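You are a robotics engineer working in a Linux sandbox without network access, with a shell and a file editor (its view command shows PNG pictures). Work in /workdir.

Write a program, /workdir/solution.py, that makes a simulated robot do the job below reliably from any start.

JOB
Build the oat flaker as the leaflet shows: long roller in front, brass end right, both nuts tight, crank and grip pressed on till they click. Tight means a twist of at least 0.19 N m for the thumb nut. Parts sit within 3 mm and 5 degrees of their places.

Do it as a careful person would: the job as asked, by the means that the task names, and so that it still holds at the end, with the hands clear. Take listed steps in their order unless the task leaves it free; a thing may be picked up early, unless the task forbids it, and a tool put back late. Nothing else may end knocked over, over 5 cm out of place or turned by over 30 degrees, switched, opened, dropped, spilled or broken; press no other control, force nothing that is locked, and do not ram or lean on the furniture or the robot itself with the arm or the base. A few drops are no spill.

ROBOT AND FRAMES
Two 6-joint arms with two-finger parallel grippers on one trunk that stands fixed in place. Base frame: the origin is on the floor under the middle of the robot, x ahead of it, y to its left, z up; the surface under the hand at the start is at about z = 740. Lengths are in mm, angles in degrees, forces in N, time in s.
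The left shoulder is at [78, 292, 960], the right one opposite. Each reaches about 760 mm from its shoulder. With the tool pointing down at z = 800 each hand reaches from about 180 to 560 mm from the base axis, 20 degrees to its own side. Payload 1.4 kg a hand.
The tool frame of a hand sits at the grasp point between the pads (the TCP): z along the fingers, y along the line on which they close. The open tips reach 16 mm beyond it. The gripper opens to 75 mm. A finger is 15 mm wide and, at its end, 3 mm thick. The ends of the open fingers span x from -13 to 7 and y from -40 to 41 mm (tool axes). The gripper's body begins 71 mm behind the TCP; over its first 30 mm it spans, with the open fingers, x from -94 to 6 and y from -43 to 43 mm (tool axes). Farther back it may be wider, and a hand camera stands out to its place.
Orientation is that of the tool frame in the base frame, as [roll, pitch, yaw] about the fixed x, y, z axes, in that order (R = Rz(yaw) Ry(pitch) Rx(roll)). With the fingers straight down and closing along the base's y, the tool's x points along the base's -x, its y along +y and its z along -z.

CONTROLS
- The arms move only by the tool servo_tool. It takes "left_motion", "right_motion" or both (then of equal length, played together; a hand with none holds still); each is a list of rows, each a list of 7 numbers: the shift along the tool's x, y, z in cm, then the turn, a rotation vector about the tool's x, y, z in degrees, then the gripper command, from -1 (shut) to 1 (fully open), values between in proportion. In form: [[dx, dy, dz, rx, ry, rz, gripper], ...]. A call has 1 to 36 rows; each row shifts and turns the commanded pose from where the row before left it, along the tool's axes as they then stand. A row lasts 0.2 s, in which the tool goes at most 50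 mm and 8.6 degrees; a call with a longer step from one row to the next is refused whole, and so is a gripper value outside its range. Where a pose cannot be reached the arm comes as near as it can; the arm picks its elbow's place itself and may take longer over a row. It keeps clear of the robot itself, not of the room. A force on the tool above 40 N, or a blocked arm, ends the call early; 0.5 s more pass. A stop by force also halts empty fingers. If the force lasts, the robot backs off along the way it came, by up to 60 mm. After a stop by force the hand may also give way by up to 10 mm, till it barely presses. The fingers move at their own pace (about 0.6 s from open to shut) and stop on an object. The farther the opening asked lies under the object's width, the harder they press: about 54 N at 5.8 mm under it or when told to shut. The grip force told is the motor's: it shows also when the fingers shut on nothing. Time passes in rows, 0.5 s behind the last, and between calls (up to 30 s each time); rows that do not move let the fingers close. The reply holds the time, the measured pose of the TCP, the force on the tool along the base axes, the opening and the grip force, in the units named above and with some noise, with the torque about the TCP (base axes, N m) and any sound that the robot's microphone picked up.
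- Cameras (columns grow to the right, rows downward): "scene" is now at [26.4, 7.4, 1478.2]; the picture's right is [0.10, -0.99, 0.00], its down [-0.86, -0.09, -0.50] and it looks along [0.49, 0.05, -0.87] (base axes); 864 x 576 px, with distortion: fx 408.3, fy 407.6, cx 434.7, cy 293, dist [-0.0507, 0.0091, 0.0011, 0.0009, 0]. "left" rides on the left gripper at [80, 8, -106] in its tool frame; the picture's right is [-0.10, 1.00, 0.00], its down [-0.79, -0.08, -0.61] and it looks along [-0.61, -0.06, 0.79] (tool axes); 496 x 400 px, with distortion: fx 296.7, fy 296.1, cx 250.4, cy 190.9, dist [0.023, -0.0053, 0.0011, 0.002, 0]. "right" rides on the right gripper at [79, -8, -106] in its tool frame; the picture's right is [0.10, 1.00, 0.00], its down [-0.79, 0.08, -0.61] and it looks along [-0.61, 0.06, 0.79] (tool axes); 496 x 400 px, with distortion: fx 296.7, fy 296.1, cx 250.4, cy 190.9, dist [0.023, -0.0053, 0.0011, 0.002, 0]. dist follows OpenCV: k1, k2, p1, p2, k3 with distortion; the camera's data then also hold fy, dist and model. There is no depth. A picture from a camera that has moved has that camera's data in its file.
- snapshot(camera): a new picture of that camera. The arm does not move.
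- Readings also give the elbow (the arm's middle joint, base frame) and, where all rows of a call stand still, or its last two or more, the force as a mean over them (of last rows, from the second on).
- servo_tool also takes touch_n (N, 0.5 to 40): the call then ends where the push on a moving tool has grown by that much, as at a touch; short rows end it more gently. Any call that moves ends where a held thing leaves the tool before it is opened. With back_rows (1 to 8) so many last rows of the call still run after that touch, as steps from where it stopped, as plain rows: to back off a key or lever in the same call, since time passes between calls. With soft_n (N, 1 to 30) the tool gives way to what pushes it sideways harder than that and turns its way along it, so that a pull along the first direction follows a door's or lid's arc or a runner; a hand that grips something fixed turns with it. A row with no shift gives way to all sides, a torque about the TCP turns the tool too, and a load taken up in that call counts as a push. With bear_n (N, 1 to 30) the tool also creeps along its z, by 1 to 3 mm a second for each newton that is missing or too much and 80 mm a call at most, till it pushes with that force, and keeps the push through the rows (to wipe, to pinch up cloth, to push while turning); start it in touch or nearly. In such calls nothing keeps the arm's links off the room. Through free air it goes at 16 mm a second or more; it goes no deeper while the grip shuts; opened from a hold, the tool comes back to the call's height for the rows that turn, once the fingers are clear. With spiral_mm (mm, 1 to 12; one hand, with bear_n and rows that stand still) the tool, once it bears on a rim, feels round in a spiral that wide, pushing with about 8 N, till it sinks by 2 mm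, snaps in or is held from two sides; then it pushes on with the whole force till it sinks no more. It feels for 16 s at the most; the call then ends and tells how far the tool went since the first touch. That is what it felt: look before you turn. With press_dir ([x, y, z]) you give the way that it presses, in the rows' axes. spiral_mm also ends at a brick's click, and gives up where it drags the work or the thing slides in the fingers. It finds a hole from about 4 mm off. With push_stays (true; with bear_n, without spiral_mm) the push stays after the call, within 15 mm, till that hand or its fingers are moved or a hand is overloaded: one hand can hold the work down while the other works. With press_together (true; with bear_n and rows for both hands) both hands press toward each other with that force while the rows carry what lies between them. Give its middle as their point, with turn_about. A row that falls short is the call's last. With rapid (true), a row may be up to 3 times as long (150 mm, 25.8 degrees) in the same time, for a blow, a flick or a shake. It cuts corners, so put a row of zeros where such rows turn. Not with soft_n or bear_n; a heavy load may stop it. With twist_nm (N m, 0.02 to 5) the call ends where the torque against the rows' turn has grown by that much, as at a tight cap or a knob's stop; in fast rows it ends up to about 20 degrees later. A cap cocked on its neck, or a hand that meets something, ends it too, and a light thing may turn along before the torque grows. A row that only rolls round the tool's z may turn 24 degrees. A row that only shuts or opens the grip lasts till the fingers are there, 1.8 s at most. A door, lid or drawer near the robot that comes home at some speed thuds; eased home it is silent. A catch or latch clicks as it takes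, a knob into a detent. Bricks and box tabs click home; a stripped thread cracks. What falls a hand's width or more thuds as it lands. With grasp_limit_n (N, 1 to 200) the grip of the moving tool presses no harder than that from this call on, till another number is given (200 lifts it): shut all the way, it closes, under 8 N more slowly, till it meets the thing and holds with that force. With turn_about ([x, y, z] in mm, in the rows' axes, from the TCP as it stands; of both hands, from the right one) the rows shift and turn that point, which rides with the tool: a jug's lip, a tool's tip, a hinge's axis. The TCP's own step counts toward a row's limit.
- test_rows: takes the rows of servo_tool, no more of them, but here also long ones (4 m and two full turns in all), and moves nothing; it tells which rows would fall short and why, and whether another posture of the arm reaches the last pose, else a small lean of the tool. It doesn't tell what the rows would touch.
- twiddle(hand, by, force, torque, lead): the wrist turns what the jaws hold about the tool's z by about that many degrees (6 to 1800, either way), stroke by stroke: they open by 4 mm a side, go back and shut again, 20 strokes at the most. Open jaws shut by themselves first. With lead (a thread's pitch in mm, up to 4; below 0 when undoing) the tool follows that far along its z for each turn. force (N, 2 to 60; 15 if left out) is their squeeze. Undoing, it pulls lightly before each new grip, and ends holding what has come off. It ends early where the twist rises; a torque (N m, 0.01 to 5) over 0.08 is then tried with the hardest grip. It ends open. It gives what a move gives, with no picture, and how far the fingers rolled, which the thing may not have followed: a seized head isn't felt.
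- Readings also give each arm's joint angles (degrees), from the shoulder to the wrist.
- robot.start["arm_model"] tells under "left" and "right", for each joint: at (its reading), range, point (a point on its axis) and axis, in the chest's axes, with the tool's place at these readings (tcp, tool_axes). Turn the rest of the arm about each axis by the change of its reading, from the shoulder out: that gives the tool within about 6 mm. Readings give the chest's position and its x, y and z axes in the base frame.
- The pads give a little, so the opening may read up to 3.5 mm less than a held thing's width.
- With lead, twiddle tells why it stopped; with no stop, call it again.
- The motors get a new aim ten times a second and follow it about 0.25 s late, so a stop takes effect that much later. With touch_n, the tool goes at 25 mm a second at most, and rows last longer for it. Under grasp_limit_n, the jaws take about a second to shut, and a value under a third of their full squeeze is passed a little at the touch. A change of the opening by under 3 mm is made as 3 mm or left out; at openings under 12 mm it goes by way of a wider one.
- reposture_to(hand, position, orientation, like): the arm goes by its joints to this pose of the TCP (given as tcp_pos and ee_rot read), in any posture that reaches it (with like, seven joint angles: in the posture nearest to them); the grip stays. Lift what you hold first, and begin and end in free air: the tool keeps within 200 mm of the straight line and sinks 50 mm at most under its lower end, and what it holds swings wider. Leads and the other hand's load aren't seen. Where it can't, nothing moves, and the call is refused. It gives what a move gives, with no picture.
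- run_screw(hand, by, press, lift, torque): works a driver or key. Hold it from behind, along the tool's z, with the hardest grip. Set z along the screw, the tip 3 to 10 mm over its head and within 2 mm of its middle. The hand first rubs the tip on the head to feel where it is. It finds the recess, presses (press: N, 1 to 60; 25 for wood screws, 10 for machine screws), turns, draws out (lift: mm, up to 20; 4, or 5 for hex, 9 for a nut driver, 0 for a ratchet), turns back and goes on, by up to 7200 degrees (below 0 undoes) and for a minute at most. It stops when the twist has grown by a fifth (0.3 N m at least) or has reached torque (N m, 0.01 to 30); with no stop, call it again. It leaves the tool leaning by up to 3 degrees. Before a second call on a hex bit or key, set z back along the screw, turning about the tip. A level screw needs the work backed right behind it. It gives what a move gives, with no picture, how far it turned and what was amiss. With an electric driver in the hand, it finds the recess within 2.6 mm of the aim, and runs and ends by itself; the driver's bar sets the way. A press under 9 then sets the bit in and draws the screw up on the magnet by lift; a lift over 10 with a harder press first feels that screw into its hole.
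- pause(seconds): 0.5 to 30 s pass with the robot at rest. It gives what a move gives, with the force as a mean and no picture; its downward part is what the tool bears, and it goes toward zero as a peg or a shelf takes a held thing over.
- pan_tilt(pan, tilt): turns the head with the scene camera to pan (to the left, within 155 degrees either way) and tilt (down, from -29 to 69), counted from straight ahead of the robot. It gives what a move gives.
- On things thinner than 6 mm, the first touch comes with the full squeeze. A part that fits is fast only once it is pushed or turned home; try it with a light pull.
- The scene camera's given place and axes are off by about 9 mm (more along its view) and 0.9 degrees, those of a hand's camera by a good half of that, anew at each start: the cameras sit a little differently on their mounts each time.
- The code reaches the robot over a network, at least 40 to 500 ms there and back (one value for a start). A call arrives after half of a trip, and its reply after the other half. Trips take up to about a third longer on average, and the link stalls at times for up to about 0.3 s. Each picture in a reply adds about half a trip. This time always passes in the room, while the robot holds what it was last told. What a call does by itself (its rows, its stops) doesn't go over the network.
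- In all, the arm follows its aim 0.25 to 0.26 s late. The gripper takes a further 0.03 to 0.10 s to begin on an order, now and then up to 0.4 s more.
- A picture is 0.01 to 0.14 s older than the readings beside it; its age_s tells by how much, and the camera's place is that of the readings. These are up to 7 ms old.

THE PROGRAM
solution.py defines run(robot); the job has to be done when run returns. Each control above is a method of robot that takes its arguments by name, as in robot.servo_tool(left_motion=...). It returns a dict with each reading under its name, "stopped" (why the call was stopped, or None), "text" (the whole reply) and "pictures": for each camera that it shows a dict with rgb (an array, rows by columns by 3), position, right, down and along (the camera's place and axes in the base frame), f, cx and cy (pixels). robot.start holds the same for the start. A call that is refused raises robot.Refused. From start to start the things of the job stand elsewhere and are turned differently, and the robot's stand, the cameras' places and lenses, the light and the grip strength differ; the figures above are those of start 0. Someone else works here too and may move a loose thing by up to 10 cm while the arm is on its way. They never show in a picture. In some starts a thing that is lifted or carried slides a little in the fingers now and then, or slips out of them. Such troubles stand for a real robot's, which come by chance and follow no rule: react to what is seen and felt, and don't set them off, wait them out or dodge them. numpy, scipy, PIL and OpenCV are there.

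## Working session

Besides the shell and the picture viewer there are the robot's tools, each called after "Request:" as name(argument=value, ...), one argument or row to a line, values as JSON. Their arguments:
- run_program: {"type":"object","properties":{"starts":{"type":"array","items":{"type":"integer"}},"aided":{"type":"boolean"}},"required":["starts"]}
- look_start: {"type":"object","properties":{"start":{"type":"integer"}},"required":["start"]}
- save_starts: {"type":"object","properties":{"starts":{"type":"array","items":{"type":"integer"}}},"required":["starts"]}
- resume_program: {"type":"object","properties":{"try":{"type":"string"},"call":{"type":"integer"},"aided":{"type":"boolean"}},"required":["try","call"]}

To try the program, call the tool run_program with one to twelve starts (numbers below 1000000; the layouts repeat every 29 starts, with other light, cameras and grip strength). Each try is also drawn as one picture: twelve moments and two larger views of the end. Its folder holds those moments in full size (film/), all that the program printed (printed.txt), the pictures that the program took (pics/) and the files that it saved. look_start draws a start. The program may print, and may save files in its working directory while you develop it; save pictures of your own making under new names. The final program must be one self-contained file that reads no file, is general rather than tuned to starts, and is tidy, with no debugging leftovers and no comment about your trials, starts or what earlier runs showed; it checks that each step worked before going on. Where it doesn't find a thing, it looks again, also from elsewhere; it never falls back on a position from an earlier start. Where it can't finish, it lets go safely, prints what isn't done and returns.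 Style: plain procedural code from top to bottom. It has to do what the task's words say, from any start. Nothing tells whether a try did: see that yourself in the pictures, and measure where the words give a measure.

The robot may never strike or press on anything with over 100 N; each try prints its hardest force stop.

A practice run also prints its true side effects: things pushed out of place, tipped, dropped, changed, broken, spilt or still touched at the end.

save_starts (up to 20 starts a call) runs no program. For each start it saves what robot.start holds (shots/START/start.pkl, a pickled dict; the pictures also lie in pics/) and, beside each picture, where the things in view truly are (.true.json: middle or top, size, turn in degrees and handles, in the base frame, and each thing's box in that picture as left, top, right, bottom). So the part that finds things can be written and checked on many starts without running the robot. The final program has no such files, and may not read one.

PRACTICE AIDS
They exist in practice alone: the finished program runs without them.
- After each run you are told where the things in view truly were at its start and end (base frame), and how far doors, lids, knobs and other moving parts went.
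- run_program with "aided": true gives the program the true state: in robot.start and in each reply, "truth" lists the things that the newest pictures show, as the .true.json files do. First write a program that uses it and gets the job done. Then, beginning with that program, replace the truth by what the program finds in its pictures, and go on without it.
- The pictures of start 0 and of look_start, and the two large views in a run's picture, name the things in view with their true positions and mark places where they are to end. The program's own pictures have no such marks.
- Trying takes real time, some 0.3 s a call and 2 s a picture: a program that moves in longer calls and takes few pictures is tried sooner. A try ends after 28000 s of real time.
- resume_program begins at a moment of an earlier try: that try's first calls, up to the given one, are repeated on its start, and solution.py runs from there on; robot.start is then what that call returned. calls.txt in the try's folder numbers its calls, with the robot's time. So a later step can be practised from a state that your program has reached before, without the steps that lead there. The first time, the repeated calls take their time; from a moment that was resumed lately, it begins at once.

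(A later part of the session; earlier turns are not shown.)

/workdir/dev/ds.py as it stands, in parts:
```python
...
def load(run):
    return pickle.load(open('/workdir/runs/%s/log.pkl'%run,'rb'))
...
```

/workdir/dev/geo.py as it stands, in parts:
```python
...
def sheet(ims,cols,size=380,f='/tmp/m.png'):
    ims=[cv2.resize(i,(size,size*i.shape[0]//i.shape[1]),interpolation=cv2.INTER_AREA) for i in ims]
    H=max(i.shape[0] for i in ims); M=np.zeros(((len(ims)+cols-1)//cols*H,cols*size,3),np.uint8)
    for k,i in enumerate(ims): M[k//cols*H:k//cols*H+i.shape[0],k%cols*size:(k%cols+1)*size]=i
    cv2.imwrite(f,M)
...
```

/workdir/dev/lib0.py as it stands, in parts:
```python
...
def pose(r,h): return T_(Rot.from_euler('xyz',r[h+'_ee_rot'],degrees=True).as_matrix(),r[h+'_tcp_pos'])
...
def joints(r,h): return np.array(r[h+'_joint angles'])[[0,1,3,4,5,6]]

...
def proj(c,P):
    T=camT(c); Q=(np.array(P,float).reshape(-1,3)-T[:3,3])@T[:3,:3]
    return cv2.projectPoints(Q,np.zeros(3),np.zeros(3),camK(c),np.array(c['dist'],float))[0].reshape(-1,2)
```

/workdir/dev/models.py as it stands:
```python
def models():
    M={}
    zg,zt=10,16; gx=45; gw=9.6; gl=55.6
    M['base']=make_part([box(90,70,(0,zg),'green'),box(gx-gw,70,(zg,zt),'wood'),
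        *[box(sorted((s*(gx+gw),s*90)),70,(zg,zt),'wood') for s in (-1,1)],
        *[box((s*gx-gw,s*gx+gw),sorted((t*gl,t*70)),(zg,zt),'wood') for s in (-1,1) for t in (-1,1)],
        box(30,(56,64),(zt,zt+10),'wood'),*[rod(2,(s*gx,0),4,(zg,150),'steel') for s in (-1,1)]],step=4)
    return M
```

View /tmp/m.png

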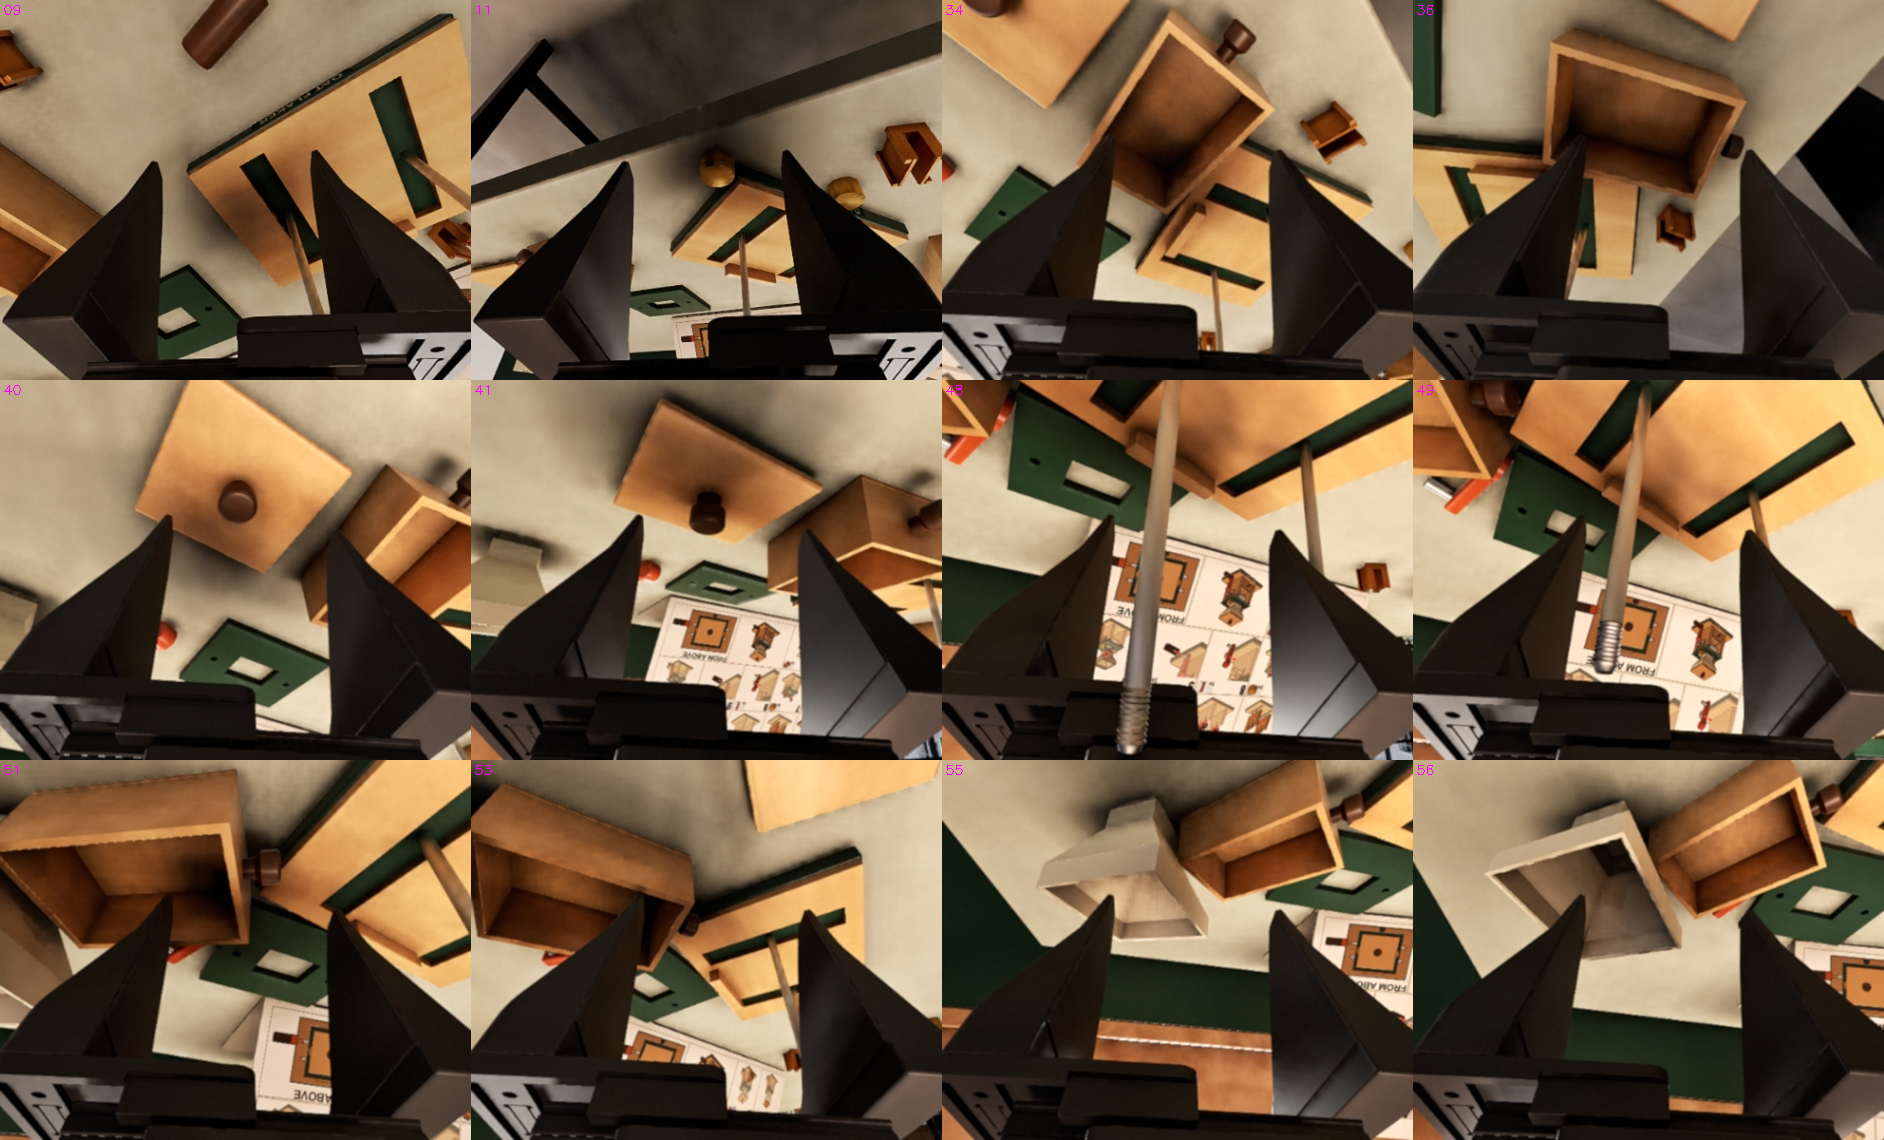

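```bash
cd /workdir && cat dev/e3.py; mkdir -p /workdir/src; cat > /tmp/g.py <<'E'
exec(open('/workdir/dev/ds.py').read())
L=load('007_start18'); log=L[0]
print([(l['tag'],l['h']) for l in log])
ims=[]
for l in log:
    im=np.clip(255*(l['pic']['rgb'][:,:,::-1]/255.)**.55,0,255).astype(np.uint8)
    ims.append(im)
sheet(ims[:12],4,470)
E
python /tmp/g.py
```

```text
CAM={'left':np.array([80,8,-106.]),'right':np.array([79,-8,-106.])}
def run(robot):
    r=robot.start
    log=[];mv=[]
    arms={h:Arm(r['arm_model'][h],np.array([0,0,960.])) for h in ('left','right')}
    cmd={h:pose(r,h) for h in arms}; G={h:1 for h in arms}
    def go(h,B,g=None):
        nonlocal r
        if g is not None: G[h]=g
        q0=arms[h].ik(cmd[h],joints(r,h),0)[0]; q1=arms[h].ik(B)[0]
        n=int(max(np.abs(q1-q0).max()/5,np.linalg.norm(B[:3,3]-cmd[h][:3,3])/35,1))+1
        rows=[];A=cmd[h]
        for k in range(1,n+1):
            C=arms[h].fk(q0+(q1-q0)*k/n) if k<n else B
            rows+=rows_to(A,C,G[h]);A=C
        for k in range(0,len(rows),36):
            r=robot.servo_tool(**{h+'_motion':rows[k:k+36]})
        cmd[h]=B
        e=err(pose(r,h),B)
        mv.append(dict(h=h,cmd=B,r={k:v for k,v in r.items() if k not in('pictures','truth')}))
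        if np.linalg.norm(e[0])>15 or r['stopped']: mv[-1]['short']=1; cmd[h]=pose(r,h)
    def snap(h,tag):
        s=robot.snapshot(camera=h); log.append(dict(tag=tag,h=h,pic=s['pictures'][h],truth=s['truth'],r={k:v for k,v in r.items() if k not in('pictures','text')}))

    park={'left':T_(Rz(40)@DOWN,[220,520,990]),'right':T_(Rz(-40)@DOWN,[220,-520,990])}
    for h in arms: go(h,park[h])
    def aim(P,az,tilt,D):
        R=Rz(az)@Ry(-tilt)@DOWN
        d=R@Ry(-20)@np.array([0,0,1.])
        return T_(R,np.array(P)-d*D-R@CAM['right'])
    go('left',T_(DOWN,[330,130,930]))
    go('right',aim([350,130,975],90,70,270))
    for yaw,g in ((0,1),(0,-1),(-90,1),(-90,-1),(-45,1),(60,1),(85,1)):
        go('left',T_(Rz(yaw)@DOWN,[330,130,930]),g); r=robot.pause(seconds=.5); snap('right','grip'); snap('scene','grip')
    go('left',T_(DOWN,[330,130,930]),1)
    go('right',aim([340,130,935],90,70,190))
    for yaw,g in ((0,1),(0,-1),(-90,1),(-90,-1)):
        go('left',T_(Rz(yaw)@DOWN,[330,130,930]),g); r=robot.pause(seconds=.5); snap('right','tip')
    go('right',park['right'])
    mv.append('friction')
    h='left'; P=np.array([420,150,930.]); R=Ry(-20)@DOWN
    go(h,T_(R,P),1)
    for ax in range(3):
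        for d in [1]*6+[-1]*10+[2]*4:
            P[ax]+=d; go(h,T_(R,P))
    r=robot.pause(seconds=5); mv.append(dict(h=h,cmd=cmd[h],r={k:v for k,v in r.items() if k not in('pictures','truth')}))
    pickle.dump((log,robot.start['arm_model'],mv),open('log.pkl','wb'))
[('grip', 'right'), ('grip', 'scene'), ('grip', 'right'), ('grip', 'scene'), ('grip', 'right'), ('grip', 'scene'), ('grip', 'right'), ('grip', 'scene'), ('grip', 'right'), ('grip', 'scene'), ('grip', 'right'), ('grip', 'scene'), ('grip', 'right'), ('grip', 'scene'), ('tip', 'right'), ('tip', 'right'), ('tip', 'right'), ('tip', 'right')]
```

View /tmp/m.png

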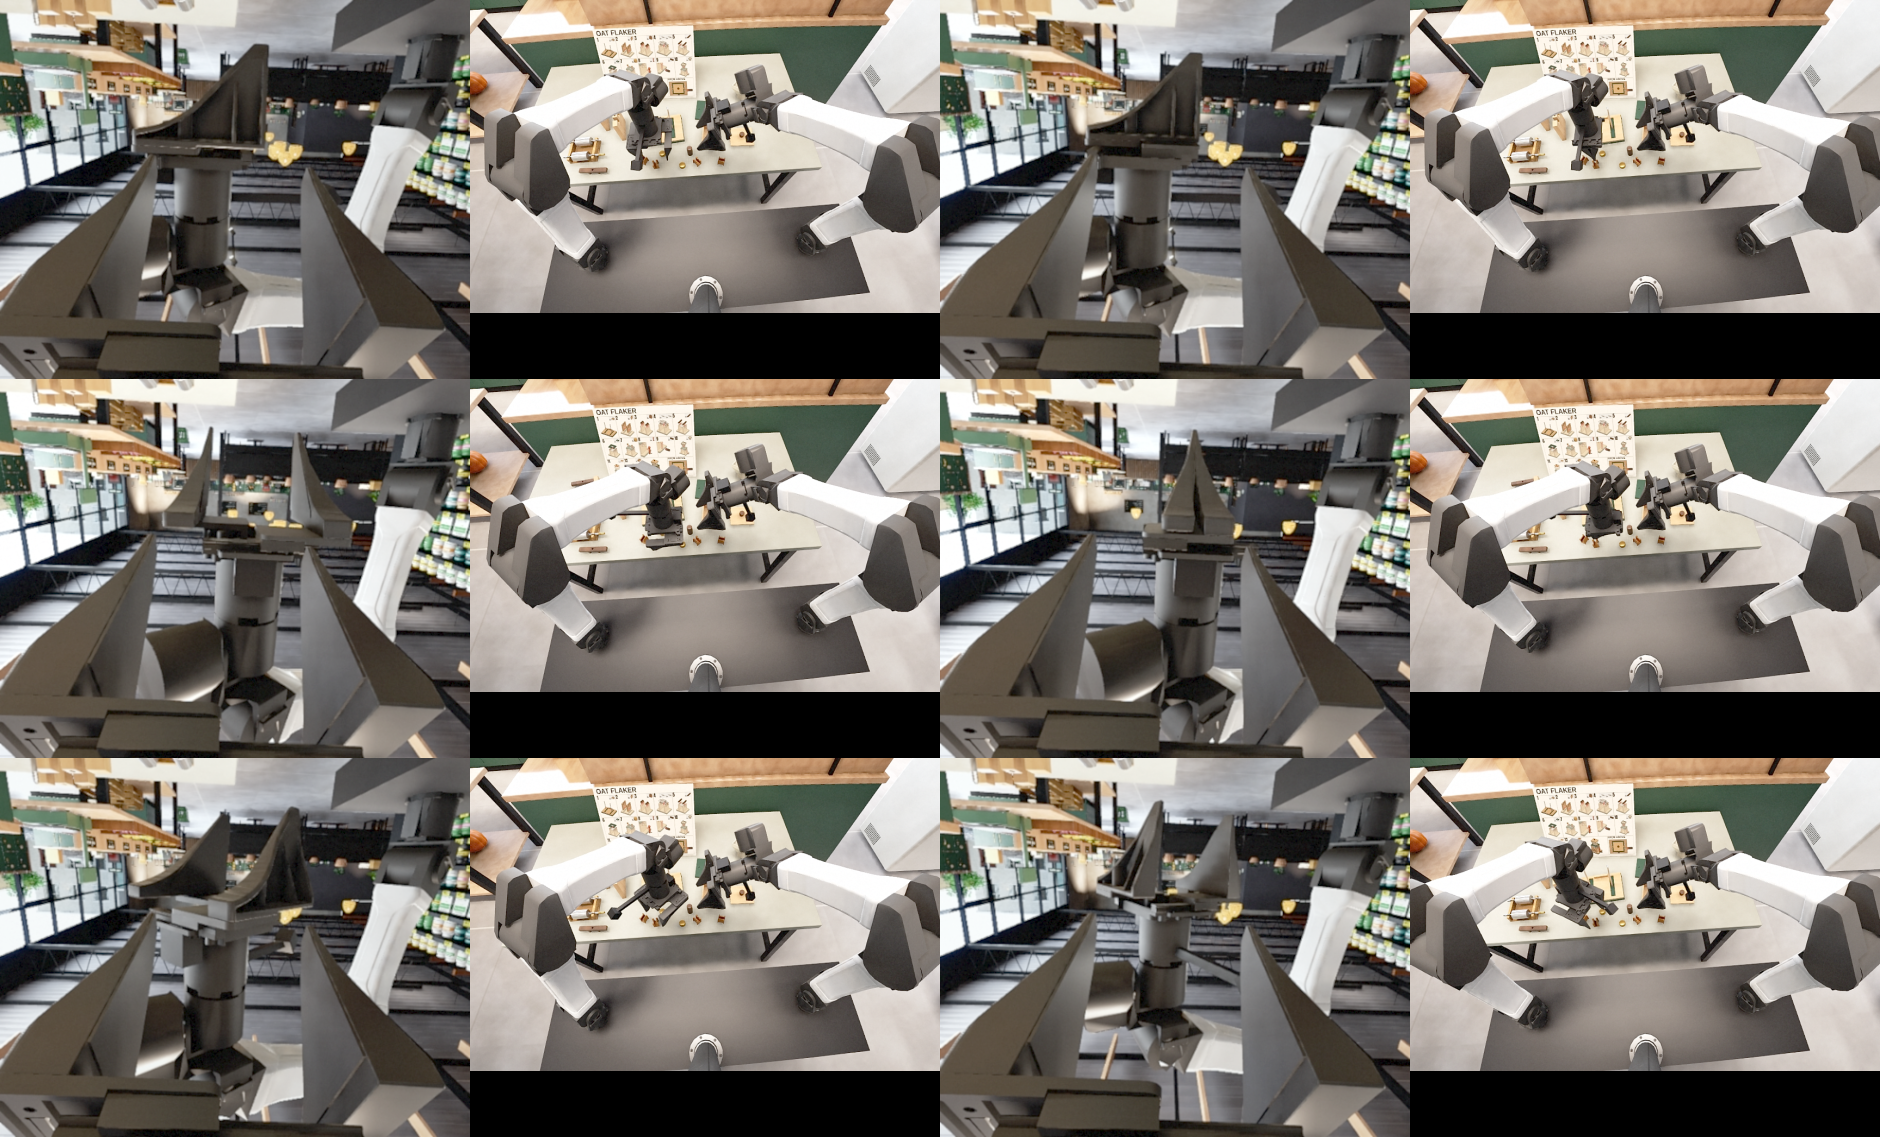

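```bash
cd /workdir && cat > src/a_geom.py <<'E'
"""Builds the oat flaker: base, cheeks, bearings, rollers, keepers, deck, nuts, crank, grip, hopper, lid, box.

Lengths are in mm and angles in degrees unless a name says otherwise. Poses are 4x4 matrices.
"""
import itertools

import cv2
import numpy as np
from scipy.spatial import ConvexHull

TABLE = 740.0
HANDS = ("left", "right")
SIDE = {"left": 1, "right": -1}
EYE = np.eye(4)


# ------------------------------------------------------------------ poses

def shift(x=0.0, y=0.0, z=0.0):
    T = np.eye(4)
    T[:3, 3] = x, y, z
    return T


def turn(axis, angle):
    c, s = np.cos(np.radians(angle)), np.sin(np.radians(angle))
    i, j = (axis + 1) % 3, (axis + 2) % 3
    T = np.eye(4)
    T[i, i], T[i, j], T[j, i], T[j, j] = c, -s, s, c
    return T


def inv(T):
    U = np.eye(4)
    U[:3, :3] = T[:3, :3].T
    U[:3, 3] = -T[:3, :3].T @ T[:3, 3]
    return U


def apply(T, P):
    return np.asarray(P, float) @ T[:3, :3].T + T[:3, 3]


def twist(d):
    """The pose for a shift d[:3] and a rotation vector d[3:] in radians."""
    T = shift(*d[:3])
    T[:3, :3] = cv2.Rodrigues(np.array(d[3:], float))[0]
    return T


def untwist(T):
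    R = T[:3, :3]
    w = np.array([R[2, 1] - R[1, 2], R[0, 2] - R[2, 0], R[1, 0] - R[0, 1]]) / 2
    if np.trace(R) < 2.999:
        w = cv2.Rodrigues(R)[0].ravel()
    return np.concatenate([T[:3, 3], w])


def adjoint(T):
    """Carries a small twist from the frame T to the frame that T is given in."""
    x, y, z = T[:3, 3]
    A = np.zeros((6, 6))
    A[:3, :3] = A[3:, 3:] = T[:3, :3]
    A[:3, 3:] = np.array([[0, -z, y], [z, 0, -x], [-y, x, 0]]) @ T[:3, :3]
    return A


def gap(A, B):
    """Distance and angle between two poses."""
    cosine = (np.trace(A[:3, :3].T @ B[:3, :3]) - 1) / 2
    return np.linalg.norm(A[:3, 3] - B[:3, 3]), np.degrees(np.arccos(np.clip(cosine, -1, 1)))


def blend(A, B, share):
    return A @ twist(share * untwist(inv(A) @ B))


def frame(origin, y, z):
    y, z = np.array(y, float) / np.linalg.norm(y), np.array(z, float) / np.linalg.norm(z)
    T = shift(*origin)
    T[:3, :3] = np.array([np.cross(y, z), y, z]).T
    return T


def heading(v):
    return np.degrees(np.arctan2(v[1], v[0]))


def wrap(angle):
    return (angle + 180) % 360 - 180


def spread(mm, degrees):
    """Standard deviations of a twist from one or three lengths and one or three angles."""
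    return np.concatenate([np.ones(3) * mm, np.radians(np.ones(3) * degrees)])


# ------------------------------------------------------------------ shapes

def solid(points, colour=None, smooth=False):
    points = np.array(points, float)
    hull = ConvexHull(points)
    planes, label = np.unique(np.round(hull.equations, 4) + 0.0, axis=0, return_inverse=True)
    normals = planes[label.ravel(), :3]
    edges = []
    for i, triangle in enumerate(hull.simplices):
        for k, j in enumerate(hull.neighbors[i]):
            bend = normals[i] @ normals[j]
            if i < j and bend < 0.9999:
                edges.append((*np.delete(triangle, k), normals[i], normals[j], smooth and bend > 0.8))
    return dict(points=points, planes=planes, edges=edges, faces=(points[hull.simplices], normals), colour=colour)


def box(x, y, z, colour=None):
    """A block; each extent is a pair of limits or a half width."""
    limits = [(-a, a) if np.isscalar(a) else a for a in (x, y, z)]
    return solid(list(itertools.product(*limits)), colour)


def ring(axis, centre, radius, at, n=20):
    a = np.arange(n) * 2 * np.pi / n
    return np.insert(np.c_[centre[0] + radius * np.cos(a), centre[1] + radius * np.sin(a)], axis, at, axis=1)


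def rod(axis, centre, radius, span, colour=None, n=20):
    return solid(np.vstack([ring(axis, centre, radius, at, n) for at in span]), colour, True)


def depth(planes, P):
    """Signed distance (a lower bound outside) from each solid to each point."""
    return (planes[:, :, :3] @ P.T + planes[:, :, 3:]).max(1)


def hull_of(solids, step=4.0):
    """Solids with points along their edges, for telling what touches what."""
    planes = np.zeros((len(solids), max(len(s["planes"]) for s in solids), 4))
    planes[:, :, 3] = -1e6
    wire = []
    for i, s in enumerate(solids):
        planes[i, :len(s["planes"])] = s["planes"]
        for a, b, *_ in s["edges"]:
            a, b = s["points"][a], s["points"][b]
            wire.append(np.linspace(a, b, 2 + int(np.linalg.norm(b - a) / step)))
    wire = np.vstack(wire)
    wire = wire[np.unique(np.round(wire / (step / 3)), axis=0, return_index=True)[1]]
    points = np.vstack([s["points"] for s in solids])
    low, high = points.min(0), points.max(0)
    return dict(solids=solids, planes=planes, wire=wire, points=points, low=low, high=high,
                mid=(low + high) / 2, radius=np.linalg.norm(points - (low + high) / 2, axis=1).max())


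def clearance(a, A, b, B, most):
    """Distance between shape a at pose A and shape b at pose B, as far as it is under `most`."""
    T = inv(A) @ B
    middle = T[:3, :3] @ b["mid"] + T[:3, 3]
    if np.linalg.norm(middle - np.clip(middle, a["low"], a["high"])) > b["radius"] + most:
        return most
    for shape, P in ((a, apply(T, b["wire"])), (b, apply(inv(T), a["wire"]))):
        P = P[((P > shape["low"] - most) & (P < shape["high"] + most)).all(1)]
        if len(P):
            most = min(most, depth(shape["planes"], P).min())
        if most < 0:
            break
    return most
E
cat > src/c_arm.py <<'E'


# ------------------------------------------------------------------ the arms

DOWN = turn(1, 180)
UPPER_ARM, FOREARM, WRIST = 264.0, 252.2, 74.0
TOOL = shift(44.0, 0, 166.3)
JOINT_AXES = (2, 1, 1, 1, 0, 2)
LINKS = (None, shift(20), shift(z=UPPER_ARM), shift(z=FOREARM), shift(z=WRIST), EYE)
JOINT_LOW = np.array([-125, -70, 16, -69, -83, -113.0])
JOINT_HIGH = np.array([125, 113, 150, 97, 83, 113.0])
MOUNT = {"right": np.array([[0.0976, -0.7872, -0.6089, 79.5], [0.9952, 0.0772, 0.0597, -7.8],
                            [0.0, -0.6118, 0.791, -105.8], [0, 0, 0, 1]])}
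MOUNT["left"] = np.diag([1, -1, 1, 1.0]) @ MOUNT["right"] @ np.diag([-1, 1, 1, 1.0])


def shoulder(hand):
    return shift(60, 300 * SIDE[hand], 960)


def chain(hand, q):
    """The frames of the six joints and of the tool."""
    frames, T = [], shoulder(hand)
    for link, axis, angle in zip(LINKS, JOINT_AXES, q):
        T = (T if link is None else T @ link) @ turn(axis, angle)
        frames.append(T)
    return frames + [T @ TOOL]


def joints_for(hand, T):
    """Joint angles, elbow up, that bring the tool to T or stretch the arm toward it."""
    W = inv(shoulder(hand)) @ T @ inv(TOOL)
    yaw = heading(W[:3, 3])
    W = turn(2, -yaw) @ W
    pitch = np.arctan2(W[0, 2], W[2, 2])
    swing = -np.degrees(np.arcsin(np.clip(W[1, 2], -1, 1)))
    out, up = W[0, 3] - 20 - WRIST * np.sin(pitch), W[2, 3] - WRIST * np.cos(pitch)
    elbow = np.arccos(np.clip((out ** 2 + up ** 2 - UPPER_ARM ** 2 - FOREARM ** 2) / (2 * UPPER_ARM * FOREARM), -1, 1))
    lift = np.arctan2(out, up) - np.arctan2(FOREARM * np.sin(elbow), UPPER_ARM + FOREARM * np.cos(elbow))
    lift, elbow, pitch = np.degrees([lift, elbow, pitch])
    roll = np.degrees(np.arctan2(W[1, 0], W[1, 1]))
    return np.array([yaw, lift, elbow, wrap(pitch - lift - elbow), swing, roll])


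def slack(hand, T):
    """How many degrees the tightest joint has to spare at T; below zero T is out of reach."""
    q = joints_for(hand, T)
    return min((q - JOINT_LOW).min(), (JOINT_HIGH - q).min())


FINGER_SECTIONS = ((16.0, -5.0, 6.3, 3.0), (0.0, -18.5, 7.2, 5.0), (-13.0, -30.0, 7.8, 7.0),
                   (-42.0, -62.0, 8.5, 19.0), (-56.0, -94.0, 9.0, 25.0), (-70.0, -94.0, 9.0, 26.0))


def finger_shape(side):
    cuts = [[(x, side * y, z) for x in (back, front) for y in (0, thick)] for z, back, front, thick in FINGER_SECTIONS]
    return hull_of([solid(a + b) for a, b in zip(cuts, cuts[1:])], 3.0)


FINGERS = {side: finger_shape(side) for side in (1, -1)}
PALM = hull_of([box((-95, 9), 46, (-101, -68)), rod(2, (-44, 0), 32, (-200, -101), n=12)], 6.0)
LENS = hull_of([box(17, 17, (-30, 4))], 6.0)
STALK = hull_of([solid([(x + a, y, z + b) for x, z in ((-15, -150), (85, -120)) for a, b in ((0, 0), (3, 12), (1, -6))
                        for y in (-14, 14)])], 6.0)
WRIST_MOTOR = hull_of([rod(0, (0, 0), 34, (-36, 98), n=12)], 8.0)
WRIST_LINK = hull_of([box((-38, 70), 40, (-36, 45))], 8.0)
FOREARM_LINK = hull_of([box((-45, 35), 32, (0, FOREARM))], 12.0)


def hand_shapes(hand, T, width):
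    """The fingers, the gripper's body and the camera, each with its pose."""
    return [(FINGERS[1], T @ shift(y=width / 2)), (FINGERS[-1], T @ shift(y=-width / 2)),
            (PALM, T), (LENS, T @ MOUNT[hand]), (STALK, T)]


def arm_shapes(hand, T):
    frames = chain(hand, joints_for(hand, T))
    return [(WRIST_MOTOR, frames[3] @ shift(z=WRIST) @ turn(2, 180)), (WRIST_LINK, frames[3] @ turn(2, 180)),
            (FOREARM_LINK, frames[2])]
E
cat > /tmp/g.py <<'E'
import pickle
exec(open('/workdir/dev/lib0.py').read())
for f in ('a_geom','c_arm'): exec(open('/workdir/src/%s.py'%f).read())
np.set_printoptions(precision=2,suppress=True,linewidth=160)
L=pickle.load(open('/workdir/runs/007_start18/log.pkl','rb')); log=L[0]
for m in L[2][:14]:
    for h in HANDS:
        T=pose(m['r'],h); q=joints_for(h,T)
        if h==m['h']: print(h,q,joints(m['r'],h),np.array(gap(chain(h,q)[-1],T)))
ims=[]
for k in (0,4,6,8,10,12):
    l=log[k]; c=l['pic']
    im=cv2.resize(np.clip(255*(c['rgb'][:,:,::-1]/255.)**.55,0,255).astype(np.uint8),None,fx=2,fy=2)
    T=pose(l['r'],'left'); 
    # align on the finger tips by hand-free guess: none
    for s,U in hand_shapes('left',T,l['r']['left_grip_width'])+arm_shapes('left',T):
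        for p in proj(c,apply(U,s['wire'])): cv2.circle(im,tuple((p*2).astype(int)),1,(255,255,0),-1)
    ims.append(im[::-1,::-1][100:800,200:800])
cv2.imwrite('/tmp/m.png',np.vstack([np.hstack(ims[:3]),np.hstack(ims[3:])]))
E
python /tmp/g.py
```

```text
left [51.58  9.32 78.17 92.46 -0.29 12.08] [-51.6   9.3  91.9  78.7  90.3 -12.1] [0. 0.]
right [-51.94   9.1   78.54  92.43   0.12 -12.24] [-51.9   9.1  92.2  78.7  90.1 -12.2] [0. 0.]
left [-28.12  19.14  79.17  81.32   0.26 -28.22] [28.1 19.1 93.  67.5 89.8 28.2] [0. 0.]
right [ 27.13  -0.52 106.02  23.01 -55.97 -32.96] [ 27.1  -0.5 119.7   9.4  33.9 -33.1] [0. 0.]
left [-28.33  19.5   79.24  81.25   0.22 -28.33] [28.3 19.5 92.9 67.6 89.8 28.4] [0. 0.]
left [-28.42  19.56  79.21  81.18   0.09 -28.52] [28.4 19.6 92.9 67.5 89.9 28.5] [0. 0.]
left [-38.36  17.13  82.7   80.45  -0.03  50.94] [ 38.3  17.1  96.5  66.7  90.  -51. ] [0. 0.]
left [-38.34  17.08  82.77  80.36  -0.09  51.16] [ 38.3  17.   96.5  66.6  90.  -51.2] [0. 0.]
left [-33.88  20.33  77.94  81.63   0.02  11.22] [ 33.9  20.3  91.7  67.8  89.9 -11.3] [0. 0.]
left [-24.43  12.23  88.86  79.41  -0.05 -84.23] [ 24.4  12.2 102.7  65.6  90.   84.2] [0. 0.]
left [ -24.72    7.75   93.9    78.57   -0.03 -109.82] [ 24.7   7.7 107.7  64.8  90.1 109.8] [0. 0.]
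left [-28.14  18.96  79.82  80.99  -0.01 -28.84] [28.1 18.9 93.6 67.2 90.  28.9] [0. 0.]
right [ 39.5    9.17 106.8    3.26 -46.61 -22.23] [ 39.5   9.2 120.6 -10.6  43.3 -22.2] [0. 0.]
left [-28.14  18.96  79.8   81.01  -0.01 -28.94] [28.1 18.9 93.6 67.2 90.  28.9] [0. 0.]
```

View /tmp/m.png

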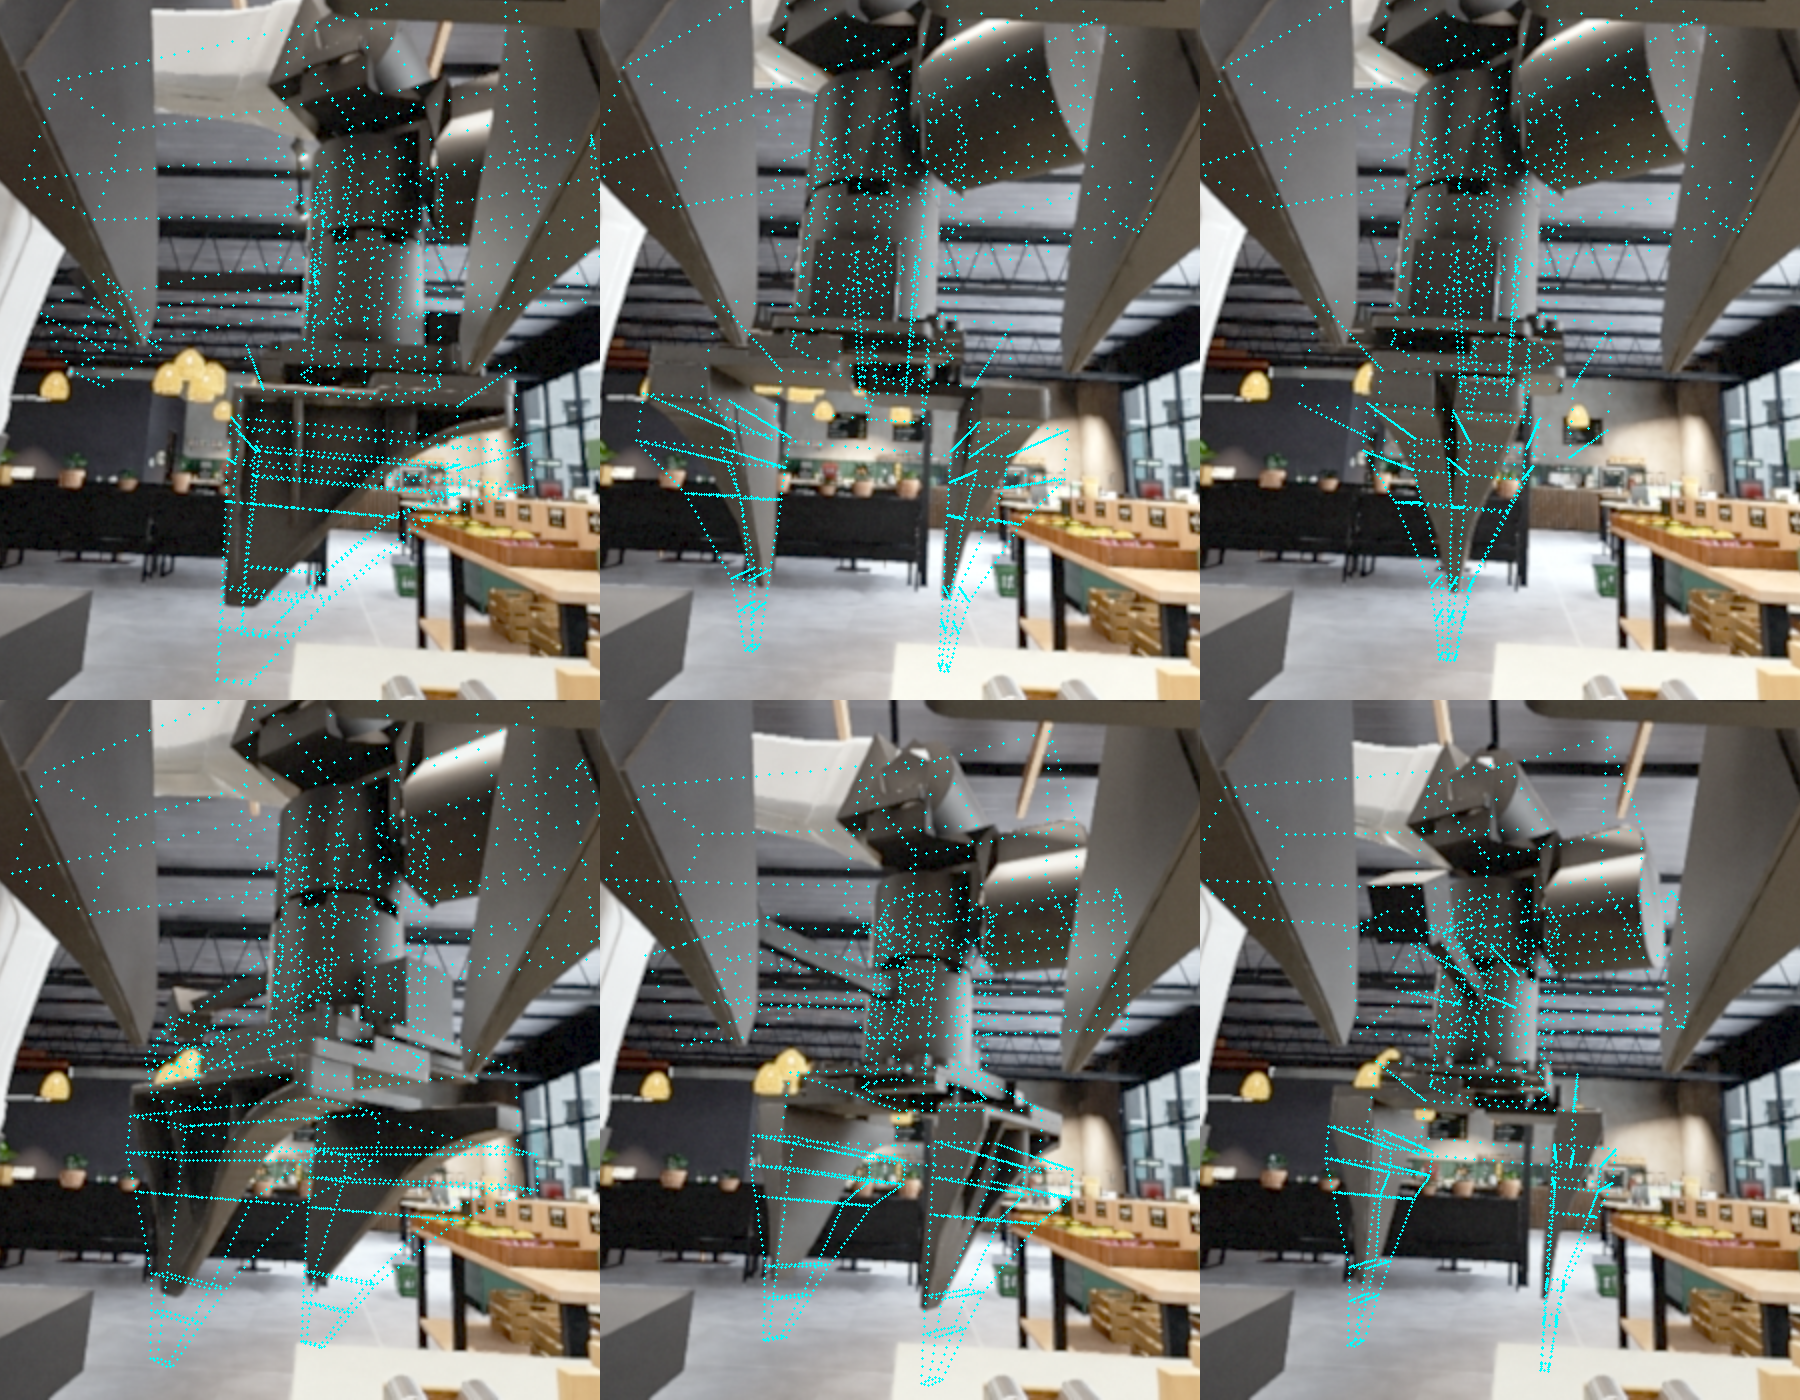

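```bash
cd /workdir && cat > /tmp/g.py <<'E'
exec(open('/workdir/dev/ds.py').read())
log=load('005_start10')[0]
def cr(i,cx,cy,h):
    im=log[i]['pic']['rgb'][:,:,::-1]
    im=cv2.copyMakeBorder(np.ascontiguousarray(im),200,200,200,200,cv2.BORDER_CONSTANT)[cy-h+200:cy+h+200,cx-h+200:cx+h+200]
    im=np.clip(255*(im/255.)**.6,0,255).astype(np.uint8)[::-1,::-1]
    return cv2.resize(im,(450,450),interpolation=cv2.INTER_CUBIC)
sheet([cr(0,262,143,40),cr(1,270,140,45),cr(2,250,140,55),cr(3,255,148,45),cr(17,45,115,48),cr(16,55,98,48),cr(11,462,160,45),cr(5,248,150,40),cr(22,255,150,95),cr(24,268,150,105),cr(27,290,130,130),cr(25,280,100,110)],4,450)
E
python /tmp/g.py
```

```text
(no output)
```

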